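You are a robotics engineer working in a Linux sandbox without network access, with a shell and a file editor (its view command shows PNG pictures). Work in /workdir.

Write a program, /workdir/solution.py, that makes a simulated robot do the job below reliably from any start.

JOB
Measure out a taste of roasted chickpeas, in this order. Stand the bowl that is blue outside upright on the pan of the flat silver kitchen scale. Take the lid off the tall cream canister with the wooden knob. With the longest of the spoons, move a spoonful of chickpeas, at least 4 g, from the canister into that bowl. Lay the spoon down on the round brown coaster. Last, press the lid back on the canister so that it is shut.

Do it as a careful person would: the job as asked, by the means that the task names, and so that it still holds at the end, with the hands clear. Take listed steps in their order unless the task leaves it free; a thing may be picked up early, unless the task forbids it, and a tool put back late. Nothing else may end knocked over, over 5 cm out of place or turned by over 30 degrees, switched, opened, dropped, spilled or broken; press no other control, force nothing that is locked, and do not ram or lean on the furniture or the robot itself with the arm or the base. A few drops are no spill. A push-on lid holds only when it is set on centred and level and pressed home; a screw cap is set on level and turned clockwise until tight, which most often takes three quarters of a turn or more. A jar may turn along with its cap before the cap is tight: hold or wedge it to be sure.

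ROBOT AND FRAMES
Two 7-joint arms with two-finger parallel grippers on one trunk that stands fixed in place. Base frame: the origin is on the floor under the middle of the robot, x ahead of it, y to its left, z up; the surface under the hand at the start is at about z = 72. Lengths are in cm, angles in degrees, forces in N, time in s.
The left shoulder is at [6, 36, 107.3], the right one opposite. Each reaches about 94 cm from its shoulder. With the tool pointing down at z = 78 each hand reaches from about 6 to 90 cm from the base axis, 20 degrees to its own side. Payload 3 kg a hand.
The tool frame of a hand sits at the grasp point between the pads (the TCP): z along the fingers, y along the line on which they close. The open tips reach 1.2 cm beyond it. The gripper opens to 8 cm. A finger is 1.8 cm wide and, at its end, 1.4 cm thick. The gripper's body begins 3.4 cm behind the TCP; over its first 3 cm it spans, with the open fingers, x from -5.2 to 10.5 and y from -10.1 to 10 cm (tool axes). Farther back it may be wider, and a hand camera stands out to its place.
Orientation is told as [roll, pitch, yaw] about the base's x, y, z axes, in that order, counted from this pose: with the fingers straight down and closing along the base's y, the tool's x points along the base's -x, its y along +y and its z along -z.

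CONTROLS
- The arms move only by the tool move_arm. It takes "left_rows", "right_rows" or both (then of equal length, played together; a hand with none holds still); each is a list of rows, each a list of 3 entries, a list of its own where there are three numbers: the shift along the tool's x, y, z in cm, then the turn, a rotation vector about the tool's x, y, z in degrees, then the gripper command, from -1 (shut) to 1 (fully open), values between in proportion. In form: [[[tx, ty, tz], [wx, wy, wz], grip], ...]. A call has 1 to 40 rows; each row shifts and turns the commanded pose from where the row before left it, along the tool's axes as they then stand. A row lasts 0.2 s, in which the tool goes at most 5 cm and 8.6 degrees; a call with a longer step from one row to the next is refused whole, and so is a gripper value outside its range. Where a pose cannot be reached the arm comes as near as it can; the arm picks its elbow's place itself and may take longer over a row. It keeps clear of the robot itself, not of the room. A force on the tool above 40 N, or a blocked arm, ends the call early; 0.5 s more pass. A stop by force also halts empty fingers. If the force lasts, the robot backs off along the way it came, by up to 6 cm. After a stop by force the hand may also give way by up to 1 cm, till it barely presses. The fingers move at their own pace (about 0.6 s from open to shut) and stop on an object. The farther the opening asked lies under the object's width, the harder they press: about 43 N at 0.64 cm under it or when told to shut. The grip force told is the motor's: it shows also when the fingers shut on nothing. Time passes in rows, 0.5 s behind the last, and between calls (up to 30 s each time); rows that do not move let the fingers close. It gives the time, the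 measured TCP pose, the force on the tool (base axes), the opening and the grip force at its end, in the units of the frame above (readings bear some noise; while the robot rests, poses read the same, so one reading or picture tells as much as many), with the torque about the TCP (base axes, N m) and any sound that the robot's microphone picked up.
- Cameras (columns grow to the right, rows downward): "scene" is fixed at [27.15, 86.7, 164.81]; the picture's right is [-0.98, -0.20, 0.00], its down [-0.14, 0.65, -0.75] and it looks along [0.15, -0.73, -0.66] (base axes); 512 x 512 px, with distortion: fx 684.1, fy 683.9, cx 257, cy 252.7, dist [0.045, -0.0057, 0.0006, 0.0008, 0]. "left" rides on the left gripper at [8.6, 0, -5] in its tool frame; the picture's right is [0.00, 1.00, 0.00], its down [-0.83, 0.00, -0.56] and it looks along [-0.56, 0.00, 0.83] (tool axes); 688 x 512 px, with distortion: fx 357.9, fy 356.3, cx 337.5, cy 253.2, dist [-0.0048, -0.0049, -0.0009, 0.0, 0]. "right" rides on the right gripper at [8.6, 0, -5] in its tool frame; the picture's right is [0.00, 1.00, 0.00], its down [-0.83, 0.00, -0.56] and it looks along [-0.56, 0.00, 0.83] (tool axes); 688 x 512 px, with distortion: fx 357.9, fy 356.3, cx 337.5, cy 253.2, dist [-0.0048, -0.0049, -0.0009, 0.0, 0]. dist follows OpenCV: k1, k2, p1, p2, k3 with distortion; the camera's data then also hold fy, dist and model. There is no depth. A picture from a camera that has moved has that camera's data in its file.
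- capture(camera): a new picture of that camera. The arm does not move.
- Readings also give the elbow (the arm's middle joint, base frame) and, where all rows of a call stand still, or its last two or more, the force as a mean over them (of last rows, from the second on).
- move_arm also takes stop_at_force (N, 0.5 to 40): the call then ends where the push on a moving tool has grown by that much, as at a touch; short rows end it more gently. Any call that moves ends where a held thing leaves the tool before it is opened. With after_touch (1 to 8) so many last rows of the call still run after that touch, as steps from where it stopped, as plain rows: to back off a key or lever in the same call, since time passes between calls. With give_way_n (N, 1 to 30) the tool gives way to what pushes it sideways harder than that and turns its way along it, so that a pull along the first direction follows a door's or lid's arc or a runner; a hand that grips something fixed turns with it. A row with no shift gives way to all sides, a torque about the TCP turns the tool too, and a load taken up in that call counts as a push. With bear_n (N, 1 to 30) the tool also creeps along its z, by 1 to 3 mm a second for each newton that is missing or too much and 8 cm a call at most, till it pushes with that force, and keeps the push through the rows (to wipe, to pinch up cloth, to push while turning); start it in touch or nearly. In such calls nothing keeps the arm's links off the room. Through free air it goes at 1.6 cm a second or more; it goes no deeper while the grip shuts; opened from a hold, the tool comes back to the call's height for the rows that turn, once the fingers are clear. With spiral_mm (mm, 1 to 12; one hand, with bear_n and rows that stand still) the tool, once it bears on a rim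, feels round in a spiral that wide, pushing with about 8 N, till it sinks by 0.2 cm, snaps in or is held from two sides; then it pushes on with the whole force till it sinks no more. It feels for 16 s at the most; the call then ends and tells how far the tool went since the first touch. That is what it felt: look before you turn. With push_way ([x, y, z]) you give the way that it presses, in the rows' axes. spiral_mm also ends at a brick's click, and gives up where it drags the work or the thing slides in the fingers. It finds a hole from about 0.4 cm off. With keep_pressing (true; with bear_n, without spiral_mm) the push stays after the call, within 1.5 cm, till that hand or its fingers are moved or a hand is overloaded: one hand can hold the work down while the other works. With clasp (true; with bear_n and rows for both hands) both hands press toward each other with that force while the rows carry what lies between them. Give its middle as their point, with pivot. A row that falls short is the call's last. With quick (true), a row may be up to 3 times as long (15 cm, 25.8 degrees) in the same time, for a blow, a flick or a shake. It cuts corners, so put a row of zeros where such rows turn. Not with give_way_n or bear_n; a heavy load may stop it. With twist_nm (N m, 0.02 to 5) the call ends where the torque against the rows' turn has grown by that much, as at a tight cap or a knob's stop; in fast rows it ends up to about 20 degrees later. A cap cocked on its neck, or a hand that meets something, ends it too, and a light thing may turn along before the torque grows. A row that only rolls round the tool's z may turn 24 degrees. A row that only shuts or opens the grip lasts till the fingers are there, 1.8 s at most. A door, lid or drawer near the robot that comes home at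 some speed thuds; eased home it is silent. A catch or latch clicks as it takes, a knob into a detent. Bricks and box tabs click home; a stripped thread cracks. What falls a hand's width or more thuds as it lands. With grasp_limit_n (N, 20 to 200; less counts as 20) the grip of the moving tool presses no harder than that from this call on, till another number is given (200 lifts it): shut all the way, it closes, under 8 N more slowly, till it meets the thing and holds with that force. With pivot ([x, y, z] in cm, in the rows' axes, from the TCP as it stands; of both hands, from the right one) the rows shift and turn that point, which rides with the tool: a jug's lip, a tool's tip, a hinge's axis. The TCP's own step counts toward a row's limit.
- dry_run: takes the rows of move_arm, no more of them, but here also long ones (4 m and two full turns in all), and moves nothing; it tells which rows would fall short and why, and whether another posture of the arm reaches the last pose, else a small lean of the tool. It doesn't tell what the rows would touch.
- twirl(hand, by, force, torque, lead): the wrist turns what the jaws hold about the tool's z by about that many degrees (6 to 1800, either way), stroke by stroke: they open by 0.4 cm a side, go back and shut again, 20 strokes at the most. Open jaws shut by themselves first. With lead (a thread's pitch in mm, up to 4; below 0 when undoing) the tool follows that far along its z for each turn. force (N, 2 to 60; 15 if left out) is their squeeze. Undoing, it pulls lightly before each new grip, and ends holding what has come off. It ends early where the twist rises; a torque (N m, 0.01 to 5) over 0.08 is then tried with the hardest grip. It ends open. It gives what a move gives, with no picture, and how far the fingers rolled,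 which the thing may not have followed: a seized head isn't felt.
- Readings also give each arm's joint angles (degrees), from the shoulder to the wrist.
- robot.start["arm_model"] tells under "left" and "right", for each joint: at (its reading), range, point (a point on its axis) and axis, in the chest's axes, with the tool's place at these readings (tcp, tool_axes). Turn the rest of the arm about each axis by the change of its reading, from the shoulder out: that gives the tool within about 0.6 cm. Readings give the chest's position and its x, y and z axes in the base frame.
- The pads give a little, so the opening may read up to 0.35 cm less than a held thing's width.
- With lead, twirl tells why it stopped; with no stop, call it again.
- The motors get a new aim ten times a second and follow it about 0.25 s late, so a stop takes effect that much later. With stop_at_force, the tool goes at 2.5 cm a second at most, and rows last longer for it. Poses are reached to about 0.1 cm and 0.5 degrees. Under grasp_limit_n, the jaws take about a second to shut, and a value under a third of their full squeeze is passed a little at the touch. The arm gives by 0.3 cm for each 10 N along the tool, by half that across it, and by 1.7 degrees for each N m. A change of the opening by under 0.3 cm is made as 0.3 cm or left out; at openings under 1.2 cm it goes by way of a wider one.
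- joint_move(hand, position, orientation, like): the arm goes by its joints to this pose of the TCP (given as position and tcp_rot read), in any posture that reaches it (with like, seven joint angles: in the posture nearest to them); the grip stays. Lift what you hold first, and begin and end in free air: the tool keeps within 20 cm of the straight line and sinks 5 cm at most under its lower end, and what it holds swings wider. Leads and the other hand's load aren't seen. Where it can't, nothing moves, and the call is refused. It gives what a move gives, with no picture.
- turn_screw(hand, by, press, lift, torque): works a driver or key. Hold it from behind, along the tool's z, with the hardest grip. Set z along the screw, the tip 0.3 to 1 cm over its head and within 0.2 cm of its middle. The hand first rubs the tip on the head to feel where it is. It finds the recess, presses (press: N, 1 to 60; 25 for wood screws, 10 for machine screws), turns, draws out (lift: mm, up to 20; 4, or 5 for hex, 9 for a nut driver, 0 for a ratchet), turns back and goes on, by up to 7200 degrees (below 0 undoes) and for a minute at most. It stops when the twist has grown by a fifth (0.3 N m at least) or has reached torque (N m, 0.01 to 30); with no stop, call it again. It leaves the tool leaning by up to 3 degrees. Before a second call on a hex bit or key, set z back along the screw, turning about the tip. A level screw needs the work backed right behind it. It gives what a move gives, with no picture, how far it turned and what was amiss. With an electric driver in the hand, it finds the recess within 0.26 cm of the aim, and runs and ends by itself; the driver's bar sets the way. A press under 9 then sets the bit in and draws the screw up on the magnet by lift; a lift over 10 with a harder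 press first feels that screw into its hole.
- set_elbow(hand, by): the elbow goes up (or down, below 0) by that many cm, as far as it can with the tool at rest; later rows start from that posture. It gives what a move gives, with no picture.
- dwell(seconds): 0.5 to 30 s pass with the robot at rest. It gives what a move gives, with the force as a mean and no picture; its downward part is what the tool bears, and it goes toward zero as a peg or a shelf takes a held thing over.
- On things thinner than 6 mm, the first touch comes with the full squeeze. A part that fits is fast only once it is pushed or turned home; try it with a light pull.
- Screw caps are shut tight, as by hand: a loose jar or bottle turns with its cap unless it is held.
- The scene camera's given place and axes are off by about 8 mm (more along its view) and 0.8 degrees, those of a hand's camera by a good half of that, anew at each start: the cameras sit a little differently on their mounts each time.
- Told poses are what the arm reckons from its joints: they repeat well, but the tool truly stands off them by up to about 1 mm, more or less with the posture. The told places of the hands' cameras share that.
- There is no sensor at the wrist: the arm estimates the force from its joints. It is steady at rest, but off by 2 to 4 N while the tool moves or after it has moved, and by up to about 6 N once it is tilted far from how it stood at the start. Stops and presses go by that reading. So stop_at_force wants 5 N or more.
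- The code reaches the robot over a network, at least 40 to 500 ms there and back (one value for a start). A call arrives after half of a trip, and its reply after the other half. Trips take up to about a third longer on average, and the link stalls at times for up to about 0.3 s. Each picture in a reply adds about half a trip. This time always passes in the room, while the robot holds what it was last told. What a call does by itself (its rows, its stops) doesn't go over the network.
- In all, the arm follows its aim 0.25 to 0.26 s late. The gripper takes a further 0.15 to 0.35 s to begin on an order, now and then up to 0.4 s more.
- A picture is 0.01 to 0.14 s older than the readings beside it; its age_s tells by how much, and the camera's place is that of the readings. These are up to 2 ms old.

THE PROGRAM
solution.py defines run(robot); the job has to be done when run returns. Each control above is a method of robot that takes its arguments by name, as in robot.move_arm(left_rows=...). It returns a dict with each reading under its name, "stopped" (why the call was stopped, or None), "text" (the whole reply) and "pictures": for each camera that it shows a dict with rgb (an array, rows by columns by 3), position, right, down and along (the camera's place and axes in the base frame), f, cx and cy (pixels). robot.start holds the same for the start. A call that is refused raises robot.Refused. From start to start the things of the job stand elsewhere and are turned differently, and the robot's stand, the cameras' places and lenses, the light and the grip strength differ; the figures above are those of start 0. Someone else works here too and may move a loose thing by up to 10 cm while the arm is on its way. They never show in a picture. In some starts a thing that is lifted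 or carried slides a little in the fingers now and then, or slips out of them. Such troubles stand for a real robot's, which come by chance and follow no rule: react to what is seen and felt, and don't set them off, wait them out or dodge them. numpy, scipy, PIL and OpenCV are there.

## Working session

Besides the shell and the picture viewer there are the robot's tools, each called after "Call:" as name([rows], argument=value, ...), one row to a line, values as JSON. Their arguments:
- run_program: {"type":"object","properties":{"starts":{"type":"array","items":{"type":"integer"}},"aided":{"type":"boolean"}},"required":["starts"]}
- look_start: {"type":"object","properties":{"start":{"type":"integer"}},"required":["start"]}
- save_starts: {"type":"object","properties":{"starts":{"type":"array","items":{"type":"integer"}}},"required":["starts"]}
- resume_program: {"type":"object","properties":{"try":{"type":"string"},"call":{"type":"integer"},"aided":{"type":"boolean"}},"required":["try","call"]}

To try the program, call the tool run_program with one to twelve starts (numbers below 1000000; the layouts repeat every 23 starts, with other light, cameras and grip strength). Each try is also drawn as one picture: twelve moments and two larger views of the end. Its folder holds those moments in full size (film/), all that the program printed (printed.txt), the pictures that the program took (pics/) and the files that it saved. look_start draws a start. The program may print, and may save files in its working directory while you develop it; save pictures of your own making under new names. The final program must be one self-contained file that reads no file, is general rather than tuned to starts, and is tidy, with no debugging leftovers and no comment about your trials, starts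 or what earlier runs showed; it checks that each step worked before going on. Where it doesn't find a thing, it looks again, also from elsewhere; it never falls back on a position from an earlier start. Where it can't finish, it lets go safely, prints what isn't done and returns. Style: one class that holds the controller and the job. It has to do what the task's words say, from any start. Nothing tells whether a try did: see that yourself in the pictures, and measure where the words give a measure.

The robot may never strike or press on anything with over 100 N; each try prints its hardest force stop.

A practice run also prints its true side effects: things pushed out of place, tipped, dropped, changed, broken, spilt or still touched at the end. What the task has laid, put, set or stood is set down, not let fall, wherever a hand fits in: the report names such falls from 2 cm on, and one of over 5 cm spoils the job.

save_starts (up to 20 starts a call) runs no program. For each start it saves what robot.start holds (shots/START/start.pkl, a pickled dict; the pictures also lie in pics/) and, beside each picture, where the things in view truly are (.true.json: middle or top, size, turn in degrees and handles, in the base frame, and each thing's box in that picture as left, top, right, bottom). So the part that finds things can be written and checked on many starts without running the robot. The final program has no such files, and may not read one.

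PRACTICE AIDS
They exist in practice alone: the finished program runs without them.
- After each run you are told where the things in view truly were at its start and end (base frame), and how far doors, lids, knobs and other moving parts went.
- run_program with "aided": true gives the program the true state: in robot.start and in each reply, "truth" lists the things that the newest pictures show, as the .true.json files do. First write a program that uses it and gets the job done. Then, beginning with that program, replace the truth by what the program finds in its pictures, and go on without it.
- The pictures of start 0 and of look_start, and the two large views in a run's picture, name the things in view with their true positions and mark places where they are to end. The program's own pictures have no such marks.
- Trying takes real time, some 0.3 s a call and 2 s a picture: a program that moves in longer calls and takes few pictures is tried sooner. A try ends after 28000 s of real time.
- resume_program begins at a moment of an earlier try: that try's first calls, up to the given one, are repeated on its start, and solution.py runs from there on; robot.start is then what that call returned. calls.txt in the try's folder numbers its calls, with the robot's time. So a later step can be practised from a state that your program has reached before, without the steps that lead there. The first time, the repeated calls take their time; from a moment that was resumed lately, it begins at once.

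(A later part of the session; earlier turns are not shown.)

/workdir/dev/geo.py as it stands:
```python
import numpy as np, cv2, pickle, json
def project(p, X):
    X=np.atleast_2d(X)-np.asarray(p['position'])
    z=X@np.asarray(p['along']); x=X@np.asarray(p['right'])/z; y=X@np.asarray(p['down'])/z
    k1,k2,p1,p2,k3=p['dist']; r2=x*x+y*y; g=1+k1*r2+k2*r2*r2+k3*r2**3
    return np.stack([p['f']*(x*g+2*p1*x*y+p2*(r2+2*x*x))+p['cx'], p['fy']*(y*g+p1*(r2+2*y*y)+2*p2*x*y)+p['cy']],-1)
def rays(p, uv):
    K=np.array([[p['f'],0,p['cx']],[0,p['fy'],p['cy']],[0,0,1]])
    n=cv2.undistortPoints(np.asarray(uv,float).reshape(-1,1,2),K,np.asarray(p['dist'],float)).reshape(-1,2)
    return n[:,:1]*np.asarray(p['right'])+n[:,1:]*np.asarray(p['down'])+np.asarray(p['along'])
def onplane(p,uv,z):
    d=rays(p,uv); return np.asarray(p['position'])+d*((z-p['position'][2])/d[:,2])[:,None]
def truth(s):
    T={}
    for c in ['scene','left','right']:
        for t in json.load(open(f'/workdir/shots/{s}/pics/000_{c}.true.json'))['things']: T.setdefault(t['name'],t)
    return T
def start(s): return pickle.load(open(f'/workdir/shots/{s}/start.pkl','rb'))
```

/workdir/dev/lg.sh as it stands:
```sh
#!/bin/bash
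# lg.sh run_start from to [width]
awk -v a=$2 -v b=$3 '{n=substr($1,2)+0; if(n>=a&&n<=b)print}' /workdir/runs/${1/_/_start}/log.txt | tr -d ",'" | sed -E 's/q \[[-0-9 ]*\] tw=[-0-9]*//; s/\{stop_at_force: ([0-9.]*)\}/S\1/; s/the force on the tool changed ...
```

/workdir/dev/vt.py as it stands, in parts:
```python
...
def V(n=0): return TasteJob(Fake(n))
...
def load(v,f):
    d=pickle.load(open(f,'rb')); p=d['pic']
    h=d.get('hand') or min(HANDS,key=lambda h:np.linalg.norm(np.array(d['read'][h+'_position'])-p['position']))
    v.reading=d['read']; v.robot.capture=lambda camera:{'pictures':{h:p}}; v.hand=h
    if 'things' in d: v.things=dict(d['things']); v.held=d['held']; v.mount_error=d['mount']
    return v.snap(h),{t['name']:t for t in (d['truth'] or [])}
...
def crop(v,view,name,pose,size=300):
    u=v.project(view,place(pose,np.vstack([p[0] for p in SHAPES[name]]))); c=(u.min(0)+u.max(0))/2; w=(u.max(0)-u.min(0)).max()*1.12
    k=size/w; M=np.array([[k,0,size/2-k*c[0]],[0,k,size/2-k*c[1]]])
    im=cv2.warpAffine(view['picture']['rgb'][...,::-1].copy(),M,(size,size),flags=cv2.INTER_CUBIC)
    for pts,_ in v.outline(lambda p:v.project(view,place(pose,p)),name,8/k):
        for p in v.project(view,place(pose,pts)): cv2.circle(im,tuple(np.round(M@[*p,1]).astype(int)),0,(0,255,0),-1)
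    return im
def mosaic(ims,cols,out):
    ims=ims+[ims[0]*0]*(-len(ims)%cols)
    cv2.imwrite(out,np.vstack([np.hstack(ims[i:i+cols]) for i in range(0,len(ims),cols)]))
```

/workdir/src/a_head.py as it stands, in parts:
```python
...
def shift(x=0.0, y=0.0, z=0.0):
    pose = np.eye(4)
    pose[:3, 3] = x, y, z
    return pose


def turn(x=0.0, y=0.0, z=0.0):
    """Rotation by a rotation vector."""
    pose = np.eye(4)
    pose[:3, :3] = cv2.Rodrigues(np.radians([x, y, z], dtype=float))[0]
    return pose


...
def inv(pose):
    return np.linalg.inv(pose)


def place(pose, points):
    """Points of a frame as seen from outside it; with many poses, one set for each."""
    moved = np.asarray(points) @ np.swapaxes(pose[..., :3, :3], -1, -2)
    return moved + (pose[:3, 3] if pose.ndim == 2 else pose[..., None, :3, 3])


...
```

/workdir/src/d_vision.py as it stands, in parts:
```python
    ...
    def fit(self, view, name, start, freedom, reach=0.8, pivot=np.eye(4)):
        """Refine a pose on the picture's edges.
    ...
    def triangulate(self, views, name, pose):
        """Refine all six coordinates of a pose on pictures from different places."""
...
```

```bash
cd /workdir; dev/lg.sh 029_73 52 165 140 | sed -E 's/ F \[[^]]*\]//' | awk '!/ mv / || /FORCE|stop/ || NR<0 {print; next} {printf "%s %s %s%s | ", $1,$4,$5,$6=="S7.0"||$6=="S10"||$6=="S6"?$6:""}' | cut -c1-260
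```

```text
[53 r 9 | [54 197s] look p16 spoon True [0.35/40 0.59/39 0.60/21 0.80/105] moved=0.38 err=[-0.52 0.4 -0.46] tilt=38/31 yaw=-3
[56 r 8 | [59 r 1 | [60 207s] TRI p18 [0.87/116 0.34/49 0.34/49] err=[-0.39 0.09 -0.46] tilt=38/31 yaw=-1 roll -12
[61 r 8 | [62 r 16S7.0 | [63 r 3 | [64 r 19 | [66 220s] hold p20 spoon [0.91/171 0.96/182] [-0. -0. 0.] [0. 0. 0.] err=[-0.61 0.19 -1.59] tilt=45/33 yaw=-2
[68 r 16 | [68 225s] CAUSE the spoon has flipped in the fingers
[68 225s] STEP <lambda>
[68 225s] RECOVER 
[69 r 3 | [69 226s] STEP <lambda>
[70 r 20 | [71 231s] hold p21 spoon [0.18/39 0.46/84] [-0. -0. 0.] [0. 0. 0.] err=[0.32 -0.6 -1.13] tilt=6/86 yaw=-8
[72 236s] DROP [ 3.2 11.7 0.5]
[73 r 4 | [73 238s] ERROR the spoon slipped out of the fingers [<lambda>:1509 take_spoon:1263 put_aside:1147 set_down:1137 lower:1024 move:331 play:30
[73 238s] RECOVER 
[74 r 3 | [75 r 6 | [76 242s] look p22 spoon True [0.22/51 0.26/55 0.39/85 0.94/192] moved=0.92 err=[-0.06 0.37 0.0] tilt=0/0 yaw=1
[78 r 8 | [79 247s] look p23 spoon True [0.77/113] moved=0.20 err=[-0.22 0.23 0.0] tilt=0/0 yaw=1
[81 r 8 | [82 250s] UPTURNED p24 False [0.77/113 0.84/142 0.49/83] err=[-0.22 0.23 0.0] tilt=0/0 yaw=1
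[83 r 7 | [84 252s] look p25 spoon True [0.97/184] moved=0.13 err=[-0.21 0.11 0.0] tilt=0/0 yaw=-0
[85 r 1 | [86 r 15S7.0 | [87 257s] look p26 spoon False [0.00/2 0.00/0 0.15/49 0.23/72] moved=0.00 err=[-7.31 6.61 0.0] tilt=0/14 yaw=-3
[88 r 4 | [89 261s] look p27 spoon True [0.00/0 0.17/31 0.34/64 0.81/139] moved=9.58 err=[-0.16 0.22 0.0] tilt=0/14 yaw=2
[89 261s] DRAG left [-7.5 0. 1.4] [-5.2 3. ]
[90 r 25 | [91 l 24 | [92 l 21S7.0 | [93 284s] mv l 17 S6 [72.51 0.15 73.63] d=1.23/0.3 w 0.0 row 15 (left hand): FORCE
[94 l 15 | [95 l 9 | [97 l 14 | [98 294s] look p28 spoon True [0.34/52 0.48/59 0.49/51 0.74/105] moved=5.40 err=[0.15 0.0 0.0] tilt=0/0 yaw=1
[99 l 23 | [100 r 24 | [101 312s] look p29 spoon True [0.98/185] moved=0.33 err=[-0.18 0.03 0.0] tilt=0/0 yaw=0
[102 r 1 | [103 r 15S7.0 | [104 316s] look p30 spoon True [0.95/284] moved=0.07 err=[-0.25 -0.0 0.0] tilt=0/0 yaw=0
[105 320s] mv r 16 S6 [70.84 2.06 73.55] d=0.95/0.4 w 2.59 row 15 (right hand): FORCE
[106 r 1 | [107 r 3 | [108 323s] grasp p31 spoon True [0.91/172 0.89/167] err=[-0.25 0.1 0.0] tilt=0/0 yaw=-1 in_hand [ 2.47 -0.05 3.56] bias [0.05 0.01 0.09] [-0
[109 r 4 | [110 325s] hold p32 spoon [0.96/179 0.92/172] [-0. 0. 0.] [-0. 0. 0.] err=[-0.15 0.07 0.0] tilt=0/0 yaw=-0
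[112 r 15 | [113 329s] hold p33 spoon [0.53/100 0.94/177] [-0. 0.1 0. ] [-0. 0.4 0.5] err=[-0.18 0.05 0.04] tilt=9/8 yaw=-0
[114 329s] look p34 canister True [0.74/156] moved=0.06 err=[-0.23 0.24 0.05] tilt=0/0
[115 r 1 | [116 r 11 | [117 r 13S7.0 | [118 339s] DROP [ 0.1 -0.3 8.8]
[119 r 4 | [119 341s] CAUSE the spoon slipped out of the fingers
[119 341s] STEP <lambda>
[119 341s] RECOVER 
[120 r 3 | [121 r 6 | [122 344s] look p35 spoon True [0.00/17 0.46/67 0.96/111 0.97/113] moved=2.79 err=[0.15 -0.46 -1.25] tilt=45/29 yaw=-1
[122 344s] STEP <lambda>
[124 r 10 | [125 351s] look p36 spoon True [0.83/107] moved=0.19 err=[-0.05 -0.48 -1.18] tilt=41/29 yaw=-3
[127 r 8 | [130 r 1 | [131 355s] TRI p38 [0.93/138 0.83/116 0.85/115] err=[-0.1 0.12 -0.03] tilt=30/29 yaw=0 roll -2
[132 r 8 | [133 r 16S7.0 | [134 r 3 | [135 r 19 | [137 367s] hold p40 spoon [0.96/181 0.98/183] [-0. 0. 0.] [ 0. 0. -0.] err=[-0.28 0.19 -0.15] tilt=29/30 yaw=0
[139 r 8 | [140 371s] hold p41 spoon [0.78/142 0.89/164] [-0.02 0.04 -0. ] [-0. 0.9 0. ] err=[-0.19 0.0 -0.15] tilt=9/7 yaw=0
[141 371s] look p42 canister True [0.75/155] moved=0.01 err=[-0.24 0.25 0.05] tilt=0/0
[142 r 1 | [143 r 11 | [144 r 13S7.0 | [145 r 14S10 | [146 r 31S10 | [147 389s] hold p43 spoon [0.88/163 0.93/175] [ 0. 0. -0.] [-0. 0. 0.] err=[-0.19 0.02 -0.12] tilt=8/6 yaw=-0
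[148 r 1 | [149 392s] DROP [ 1.2 -2.2 17.5]
[150 r 4 | [150 394s] STEP <lambda>
[151 r 32 | [151 401s] ERROR the spoon slipped out of the fingers [<lambda>:1509 take_spoon:1263 put_aside:1145 carry:1110 travel:392 go:335 move:331 pl
[151 401s] RECOVER 
[152 r 3 | [153 r 6 | [154 404s] look p44 spoon True [0.28/53 0.36/72 0.52/94 0.62/109] moved=7.97 err=[-8.35 6.53 -12.2] tilt=0/36 yaw=-2
[156 r 8 | [157 409s] look p45 spoon False [0.00/8 0.00/0 0.30/31 0.46/47] moved=0.00 err=[-8.35 6.53 -12.2] tilt=0/35 yaw=-2
[159 r 32 | [160 418s] look p46 spoon False [0.00/7 0.21/15 0.27/18 0.28/18] moved=0.00 err=[-8.45 6.63 -12.1] tilt=0/35 yaw=-1
[162 r 3 | [163 421s] look p47 spoon False [0.00/6 0.25/28 0.32/23 0.38/24] moved=0.00 err=[-8.45 6.63 -12.1] tilt=0/35 yaw=-1
[163 421s] ERROR the spoon is not to be seen [<lambda>:1509 take_spoon:1265 take_lying_spoon:1240 spoon_is_upturned:1470 spoon_is_upturned:9
[163 421s] RECOVER 
[165 r 4 | 
```

```bash
cd /workdir/dev; cat > t38.py <<'EOF'
from vt import *
def run(r,ps,show=False):
    v=V(); views=[]
    for p in ps:
        view,T=load(v,f'/workdir/runs/{r}/p{p:02d}.pkl'); views.append(view)
    t=T['spoon']; true=shift(*t['centre'])@turn(z=t['yaw'])@turn(y=t['tilt'])@shift(z=-0.9); start=v.things['spoon']
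    if show: mosaic([crop(v,w,'spoon',q,330) for q in (start,true) for w in views],3,'m0.png')
    out=[]
    for dp in (0,-10,10):
        p=v.triangulate(views,'spoon',start@turn(y=dp)); out.append(f"{(place(inv(true)@p,(-5,0,0.5))-(-5,0,0.5)).round(1)} dp={np.degrees(np.arcsin(-p[2,0]))-t['tilt']:.0f} roll={np.degrees(np.arctan2(p[2,1],p[2,2])):.0f} {[round(v.fit(w,'spoon',p,np.full(6,0.01),0.3)[1],2) for w in views]}")
    print(r,ps,*out,sep='\n   ')
run('029_start73',(16,17,18),True); run('029_start73',(8,9,10)); run('029_start73',(36,37,38)); run('026_start113',(2,3,4)); run('028_start73',(8,9,10))
EOF
python3 t38.py
```

```text
029_start73
   (16, 17, 18)
   [-0.   0.  -0.1] dp=5 roll=-12 [0.87, 0.3, 0.37]
   [-0.1  0.  -0.2] dp=-2 roll=10 [0.91, 0.86, 0.86]
   [ 0.5 -0.1 -0.6] dp=12 roll=-1 [0.92, 0.23, 0.25]
029_start73
   (8, 9, 10)
   [ 0.5 -0.   0.2] dp=8 roll=-12 [0.87, 0.34, 0.37]
   [-0.2 -0.1 -0.1] dp=0 roll=-1 [0.9, 0.86, 0.88]
   [ 1.5 -0.2 -0.4] dp=18 roll=2 [0.92, 0.2, 0.19]
029_start73
   (36, 37, 38)
   [-0.1 -0.  -0.1] dp=0 roll=-2 [0.9, 0.81, 0.82]
   [-0.1 -0.  -0.1] dp=0 roll=-2 [0.9, 0.81, 0.82]
   [ 0.5 -0.   0. ] dp=14 roll=-6 [0.81, 0.25, 0.29]
026_start113
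   (2, 3, 4)
   [-0.2 -0.2 -0.2] dp=-1 roll=-8 [0.76, 0.74, 0.62]
   [-0.2 -0.2 -0.2] dp=-1 roll=-9 [0.77, 0.76, 0.62]
   [-0.2 -0.2 -0.2] dp=-1 roll=-8 [0.76, 0.76, 0.62]
028_start73
   (8, 9, 10)
   [-0.2 -0.   0. ] dp=1 roll=-5 [0.9, 0.84, 0.82]
   [-0.2 -0.   0. ] dp=1 roll=-5 [0.89, 0.85, 0.82]
   [ 0.4 -0.   0.1] dp=12 roll=-8 [0.82, 0.31, 0.28]
```

View /workdir/dev/m0.png

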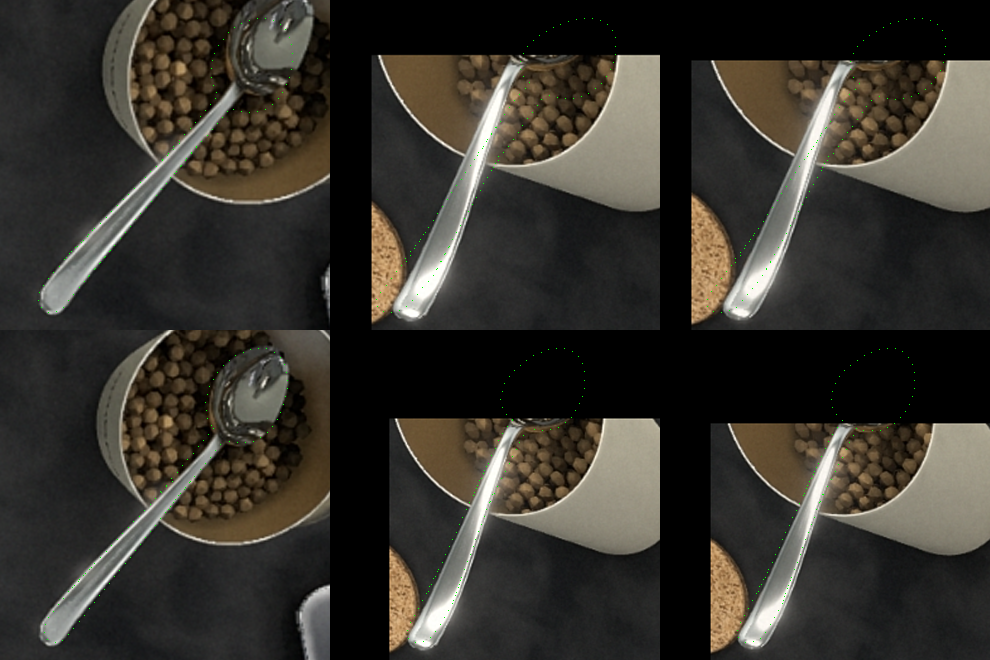

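```bash
cd /workdir && ls && wc -l src/* && cat dev/build.sh && cat src/a_head.py
```

```text
dev
pics
runs
shots
solution.py
src
start0
  243 src/a_head.py
  169 src/b_motion.py
  166 src/c_plan.py
  280 src/d_vision.py
  559 src/e_job.py
 1417 total
#!/bin/bash
cd /workdir; cat src/*.py > solution.py; [ "$1" = final ] || cat dev/debug.py >> solution.py; python3 -c "import solution"; wc -l solution.py
"""Spoon a taste of chickpeas from a lidded canister into a bowl on a kitchen scale.

Things are found with the hand cameras by matching their outlines. Grasps, places
and headings are chosen for reach and clearance. Poses are 4 x 4 matrices in the
base frame; lengths are in cm and angles in degrees.
"""
import collections
import itertools
import re

import cv2
import numpy as np
from scipy import ndimage, optimize
from scipy.spatial.transform import Rotation


def shift(x=0.0, y=0.0, z=0.0):
    pose = np.eye(4)
    pose[:3, 3] = x, y, z
    return pose


def turn(x=0.0, y=0.0, z=0.0):
    """Rotation by a rotation vector."""
    pose = np.eye(4)
    pose[:3, :3] = cv2.Rodrigues(np.radians([x, y, z], dtype=float))[0]
    return pose


def nudge(delta):
    return shift(*delta[:3]) @ turn(*delta[3:])


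def inv(pose):
    return np.linalg.inv(pose)


def place(pose, points):
    """Points of a frame as seen from outside it; with many poses, one set for each."""
    moved = np.asarray(points) @ np.swapaxes(pose[..., :3, :3], -1, -2)
    return moved + (pose[:3, 3] if pose.ndim == 2 else pose[..., None, :3, 3])


def rotvec(pose):
    return Rotation.from_matrix(pose[:3, :3]).as_rotvec(degrees=True)


def heading(pose):
    return np.degrees(np.arctan2(pose[1, 0] - pose[0, 1], pose[0, 0] + pose[1, 1]))


def attitude(tool):
    """A tool pose as its lean about x and y, and its yaw."""
    yaw = heading(tool @ DOWN)
    return np.append(rotvec(turn(z=-yaw) @ tool @ DOWN)[:2], yaw)


def tilt(pose):
    return np.degrees(np.arccos(np.clip(pose[2, 2], -1, 1)))


def wrap(angle):
    return (angle + 180.0) % 360.0 - 180.0


def apart(a, b):
    """Level distance between two poses."""
    return float(np.linalg.norm(a[:2, 3] - b[:2, 3]))


def alike(a, b, distance, angle=180.0):
    step = inv(a) @ b
    return np.linalg.norm(step[:3, 3]) < distance and np.linalg.norm(rotvec(step)) <= angle


def levelled(pose, foot):
    """A pose stood upright at a height."""
    return shift(*pose[:2, 3], foot) @ turn(z=heading(pose))


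def swing(x, y):
    """A turn about the pinched point, in the tool's frame."""
    return PINCH @ turn(x, y) @ inv(PINCH)


def dot(a, b):
    return (a * b).sum(-1, keepdims=True)


def unit(vector):
    return vector / np.sqrt(dot(vector, vector) + 1e-9)


def merit(room):
    """The worth of a margin: it rises steeply at first and levels off at a few cm."""
    return 1 - np.exp(-np.maximum(room, -10) / 1.5)


def lathe(*profile, count=96):
    """Points of a round body from its (radius, height) profile."""
    a = np.linspace(0, 2 * np.pi, count, endpoint=False)
    return np.vstack([np.c_[r * np.cos(a), r * np.sin(a), np.full(count, z)] for r, z in profile])


def block(xs, ys, zs, step=99.0):
    """Grid of points that fills a box, corners included."""
    axes = [np.linspace(lo, hi, int(np.ceil((hi - lo) / step)) + 1) for lo, hi in (xs, ys, zs)]
    return np.array(list(itertools.product(*axes)))


def scale_plate():
    corner = lathe((2.0, 1.6), (2.0, 1.8), count=32)
    return np.vstack([corner + (x, y, 0) for x in (-9.0, 9.0) for y in (-6.5, 6.5)])


def spoon_bowl():
    shell = lathe((1.0, 1.4), (0.93, 0.95), (0.75, 0.5), (0.45, 0.15), count=48)
    x = shell[:, 0]
    return np.c_[6.43 + 3.02 * x, 1.93 * shell[:, 1] * (1 - 0.12 * x), shell[:, 2]]


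def spoon_handle(first, last):
    return np.array([(x, side * half, z + up) for x, half, z in HANDLE[first:last + 1]
                     for side in (-1, 1) for up in (-0.08, 0.08)])


def handle_grip(from_end, lean, facing=180):
    """A tool pose in the spoon's frame, with the finger tips just above the table."""
    height = 0.1 + 1.2 * np.cos(np.radians(lean)) + 0.9 * abs(np.sin(np.radians(lean)))
    return shift(from_end - 9.45, 0, height) @ turn(y=-lean) @ turn(z=facing) @ DOWN


def tip_path(rim, *stations):
    """Spoon poses over a vessel, from its tip's (way past the middle, depth under the rim, pitch)."""
    return np.array([shift(x, 0, rim - depth) @ turn(y=pitch) @ inv(SPOON_TIP) for x, depth, pitch in stations])


def scoop_path(depth):
    """Down into the canister, across it and up along its far wall, with the handle clear of the near rim."""
    depth = min(depth, 7.8)
    dig = [(1, depth - 0.7), (2.6, depth), (4.1, depth - 0.1), *((4.3, share * depth) for share in (0.75, 0.45, 0.1))]
    dig = [(x, down, np.degrees(np.arctan(down / (x + 5.1))) + 7) for x, down in dig]
    level = 2.5, -4, -8
    return tip_path(CANISTER_HEIGHT, level, (0.5, -2, 53), (0.2, depth - 2.6, 55), *dig, (4.1, -1, 0), level)


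# The robot.
Posture = collections.namedtuple("Posture", "wrist roll bend twist")
HANDS = ("left", "right")
SIDE, OTHER = {"left": 1, "right": -1}, {"left": "right", "right": "left"}
SHOULDER = {hand: np.array([6.0, 36.0 * SIDE[hand], 107.3]) for hand in HANDS}
UPPER_ARM, FOREARM, WRIST_BACK, WRIST_ASIDE, SHOULDER_ROOM = 32.65, 39.3, 20.7, 8.8, 20.0
WRIST_MIDDLE, WRIST_SWING = {"left": -45.0, "right": 45.0}, 164.0
DOWN, CAMERA, OPEN = turn(y=180), shift(8.6, 0, -5), 8.0
FINGER = np.vstack([block((-1.2, 1.2), (-0.3, 1.8), (-1, 1.6)), block((-1.5, 1.5), (0.3, 3.3), (-4.5, -2))])
HAND = np.vstack([block((-0.9, 0.9), (-2.7, 2.7), (1.2, 1.2)), block((-1.2, 1.2), (-4.3, 4.3), (-2, -2)),
                  block((-2.8, 2.8), (-10.2, 10.2), (-10.4, -3.4), 3.5), block((-5.2, -5.2), (-3, 3), (-7, -3.4)),
                  block((7, 10.5), (-1.7, 1.7), (-7, -3.4)), lathe((5, -14), (5, -20), (5, -26), count=8)])
# Stances of the left hand, mirrored for the right one: x, y, z, yaw and pitch.
SURVEY = ((48, 16, 112, 0, 18), (65, 16, 108, 0, 13), (58, 24, 110, -90, 8))
PARKED = (32, 52, 115, 0, 0)
# Where the hands meet, and the tool's pose as seen from a camera that looks steeply down.
MEETING, LOOK_DOWN = shift(58, 0, 104), turn(y=-20) @ turn(z=180) @ DOWN @ inv(CAMERA)

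# The table and the things. A thing's frame lies in the middle of its foot.
TABLE, AREA, CELL = 72.0, (15.0, 110.0, -60.0, 60.0), 1.25
CANISTER_HEIGHT, LID_SEAT, BOWL_HEIGHT = 13.5, 12.1, 6.8
PAN, DISPLAY, BUTTON = shift(1.8, 0, 1.8), shift(-8.6, 0, 1.8), shift(-8.6, -5.5, 1.8)
SPOON_TIP, SPOON_HOLLOW, SPOON_REST = shift(9.45, 0, 1.4), (6.4, 0, 1.4), shift(-2.7, 0, 0.35) @ turn(y=-2)
# The spoon's handle from its end on: place along the spoon, half width, height.
HANDLE = np.array([(-9.45, 0.15, 0.25), (-9.3, 0.38, 0.23), (-8.9, 0.55, 0.17), (-7.2, 0.57, 0.15),
                   (-5.6, 0.52, 0.42), (-1.6, 0.37, 1.07), (0.4, 0.28, 1.45), (2.1, 0.26, 1.68),
                   (3.5, 0.36, 1.48)])
# Weights on log red, green and blue: what is stronger inside an outline than outside.
BRIGHT, WHITE, DARK = (1 / 3, 1 / 3, 1 / 3), (1, 0, 0), (-1, 0, 0)
ORANGE, BLUE, MIRROR = (1, 0, -1), (-1, 0, 1), (0.33, 0.34, 0.33)
# Convex parts of each thing: points, contrast, the height at which a coarse search
# looks for it (or None), and whether the thing's other parts can hide it.
SHAPES = {
    "bowl": [(lathe((7.38, 6.8)), WHITE, 6.8, False),
             (lathe((7.62, 6.7), (7.38, 5.6), (6.85, 4.2), (6.0, 2.8), (4.75, 1.5), (3.3, 0.5), (3.2, 0)),
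              BLUE, 6.7, False)],
    "scale": [(scale_plate(), BRIGHT, 1.8, False), (place(BUTTON, lathe((0.92, 0.2))), DARK, 2.0, False)],
    "coaster": [(lathe((4.97, 0.1), (4.97, 0.6)), ORANGE, 0.5, False)],
    "canister": [(lathe((5.3, 0), (5.3, 13.5)), BRIGHT, None, False), (lathe((5.1, 13.5)), ORANGE, 13.5, False)],
    "lid": [(lathe((5.57, 0), (5.57, 1.3), (5.4, 1.7), (4.8, 2.0), (3.0, 2.4)), BRIGHT, 1.3, False),
            (lathe((0.8, 3.45), (1.03, 3.7), (1.03, 4.0), (0.8, 4.27), (0.4, 4.4)), ORANGE, 3.85, False)],
    "spoon": [(spoon_bowl(), MIRROR, 1.4, True), (spoon_handle(0, 4), MIRROR, 0.25, True),
              (spoon_handle(3, 6), MIRROR, 0.9, True), (spoon_handle(5, 8), MIRROR, None, True)],
}
BODY = {name: np.vstack([part[0] for part in parts]) for name, parts in SHAPES.items()}
# Each thing as an obstacle: a box's half length and half width, a rounding around it, its height.
SOLID = {"bowl": (0, 0, 7.6, 6.8), "scale": (9, 6.5, 2, 2.0), "coaster": (0, 0, 5, 0.6),
         "canister": (0, 0, 5.3, 13.5), "lid": (0, 0, 5.6, 4.4), "spoon": (7.8, 0, 1.7, 1.8)}
# How far a pose's six coordinates may be off: on a level base, on top of that when askew, and in the fingers.
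FREEDOM = {name: np.array([2, 2, 0, 0, 0, 10 * (name in ("scale", "spoon"))]) for name in SHAPES}
UPWARD, ASKEW = np.array([(0, 0, 0.4, 0, 0, 0), (0, 0, 0.5, 8, 8, 0)])
ROLLED, PITCHED = np.array([(0, 0, 0.4, 8, 0, 0), (0, 0, 0, 0, 8, 0)])
SLIDE = {"bowl": (0.3, 0.2, 0.5, 6, 6, 0), "lid": (0.4, 0.3, 0.3, 3, 4, 0), "spoon": (0.1, 0.15, 0.05, 0, 1.5, 1.5)}
# Turns about the tool's x and y, through the pinched point, by which a held thing may have swung.
PINCH = shift(-0.6, 0, 0.7)
SWINGS = {"bowl": [(0, 0), (-5, 0), (5, 0)], "lid": [(0, 0)], "spoon": [(0, angle) for angle in range(8, -33, -4)]}

# Handling. Grips are tool poses in a thing's frame.
HEADINGS = np.array([turn(z=yaw) for yaw in range(0, 360, 15)])
RIM_GRIPS = np.array([shift(7.05, 0, 5.8) @ turn(y=12) @ turn(z=side) @ DOWN for side in (90, -90)])
KNOB_GRIP = shift(z=3.95) @ DOWN
SCOOP_GRIPS = np.array([handle_grip(*grip) for grip in zip((5, 5.5, 5.2, 6.2, 4.3, 5.5), (20, 25, 14, 22, 15, 33))])
CARRY_GRIPS = np.array([handle_grip(*grip) for grip in itertools.product((5, 7.5, 10), (15, 0), (180, 0))])
END_GRIPS = np.array([handle_grip(2.5, lean, facing) for lean in (15, 0) for facing in (180, 0)])
# Where shut fingers may press on the spoon to drag it, level pulls in three stages, and what they may pass over.
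TOUCHES = np.vstack([shift(x, 0, 1.4) @ HEADINGS @ DOWN for x in (6.4, -7.5, -1)])
PULLS = np.array([[yaw @ shift(way) @ inv(yaw) for way in (2, 4, 6)] for yaw in HEADINGS])
LOW_THINGS = "spoon", "coaster"
GAP = {"bowl": 3.5, "lid": 4.6, "spoon": 2.6}
GRIP_WIDTH = {"bowl": (0.55, 1.6), "lid": (0.7, 2.4), "spoon": (0.08, 1.4)}
LIFTS = (0, 1, 2, 3, 4.5, 6, 8, 10, 13, 16, 20, 25, 30)
HOVER, GUARD_N, LEAST_ROOM, DIG, LEAN_LIMITS = 13.0, 7.0, 0.4, 2.3, (-17.0, 35.0)
POUR = tip_path(BOWL_HEIGHT, (2, -3, -8), (2, -0.5, 6), (2, 2, 20), (1.6, 3, 33), (1.1, 3.9, 46), (0.7, 4.6, 58),
                (0, 4.3, 69), (-0.7, 4, 80))
# How a spoon may lie that has fallen: hollow down, or leaning in a vessel.
UPTURN = shift(2.1) @ turn(y=-2.8) @ turn(x=180) @ shift(-2.1, 0, -1.76)
LEANING = {"canister": shift(-5.2, 0, CANISTER_HEIGHT) @ turn(y=35) @ shift(0.9, 0, -1.14),
           "bowl": shift(-7.4, 0, BOWL_HEIGHT) @ turn(y=29) @ shift(4.5, 0, -0.5)}
# The scale shows whole grams, so a gain of 5 proves at least 4 g.
WANTED_GRAMS, MOST_SPOONFULS = 5, 4
# The display's digits at 8 cells to the cm, and as pictures of twice that size.
FONT = """
..++++... ...+++... ..++++... ..++++... .....++.. .+++++++. ...+++... ++++++++. ..++++... ..++++...
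.+#####.. .++##+... .+#####+. .+#####+. ....+##+. .#######. .+#####.. +#######. .+#####.. .+####+..
.##+.+#+. .+###+... +##+.+#+. +##+++##. ...+###+. .##+..... .##+++#+. .+++++#+. +##..+#+. +##++##+.
+##..+#+. .+++#+... .++..+##. .++..+##. ...####+. .##...... .##...... .....+#.. +#+..+#+. +#+..+#+.
+#+...##. ...+#+... .....+#+. .....+#+. ..+#++#+. .##++++.. +#+.++... ....+#+.. .##..+#+. +#+...##.
+#+...##. ...+#+... ....+##.. ...+##+.. .+#+.+#+. .######+. +######.. ....##... ..####+.. +##..+##.
+#+...##. ...+#+... ...+##+.. ...+###+. .#+..+#+. .++..+##. +##+.+#+. ...+#+... .+#++##+. .+##+###.
+#+...##. ...+#+... ..+##.... .....+##. +#+++##+. ......##+ +#+...##. ...##.... +#+...##. ..++++##.
.#+..+#+. ...+#+... .+#+..... .++...##+ +#######+ ......##+ +#+...##. ..+#+.... +#+...##. ......#+.
.##+.+#+. ...+#+... +##+..... +##+.+##. .....##+. .##+.+##. .##+.+#+. ..+#+.... +#+..+##. .++..+#+.
.+####+.. .++####+. +#######. .+#####+. .....+#.. .+#####+. .+#####.. ..##+.... .###+##+. .+####+..
...+++... .+++++++. .+++++++. ..++++... ......+.. ..++++... ...+++... ..++..... ..++++... ..++++...
"""
DIGITS = [cv2.resize(np.float32([[".+#".index(c) for c in row] for row in FONT.split()[digit::10]]), None, fx=2, fy=2)
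          for digit in range(10)]
```

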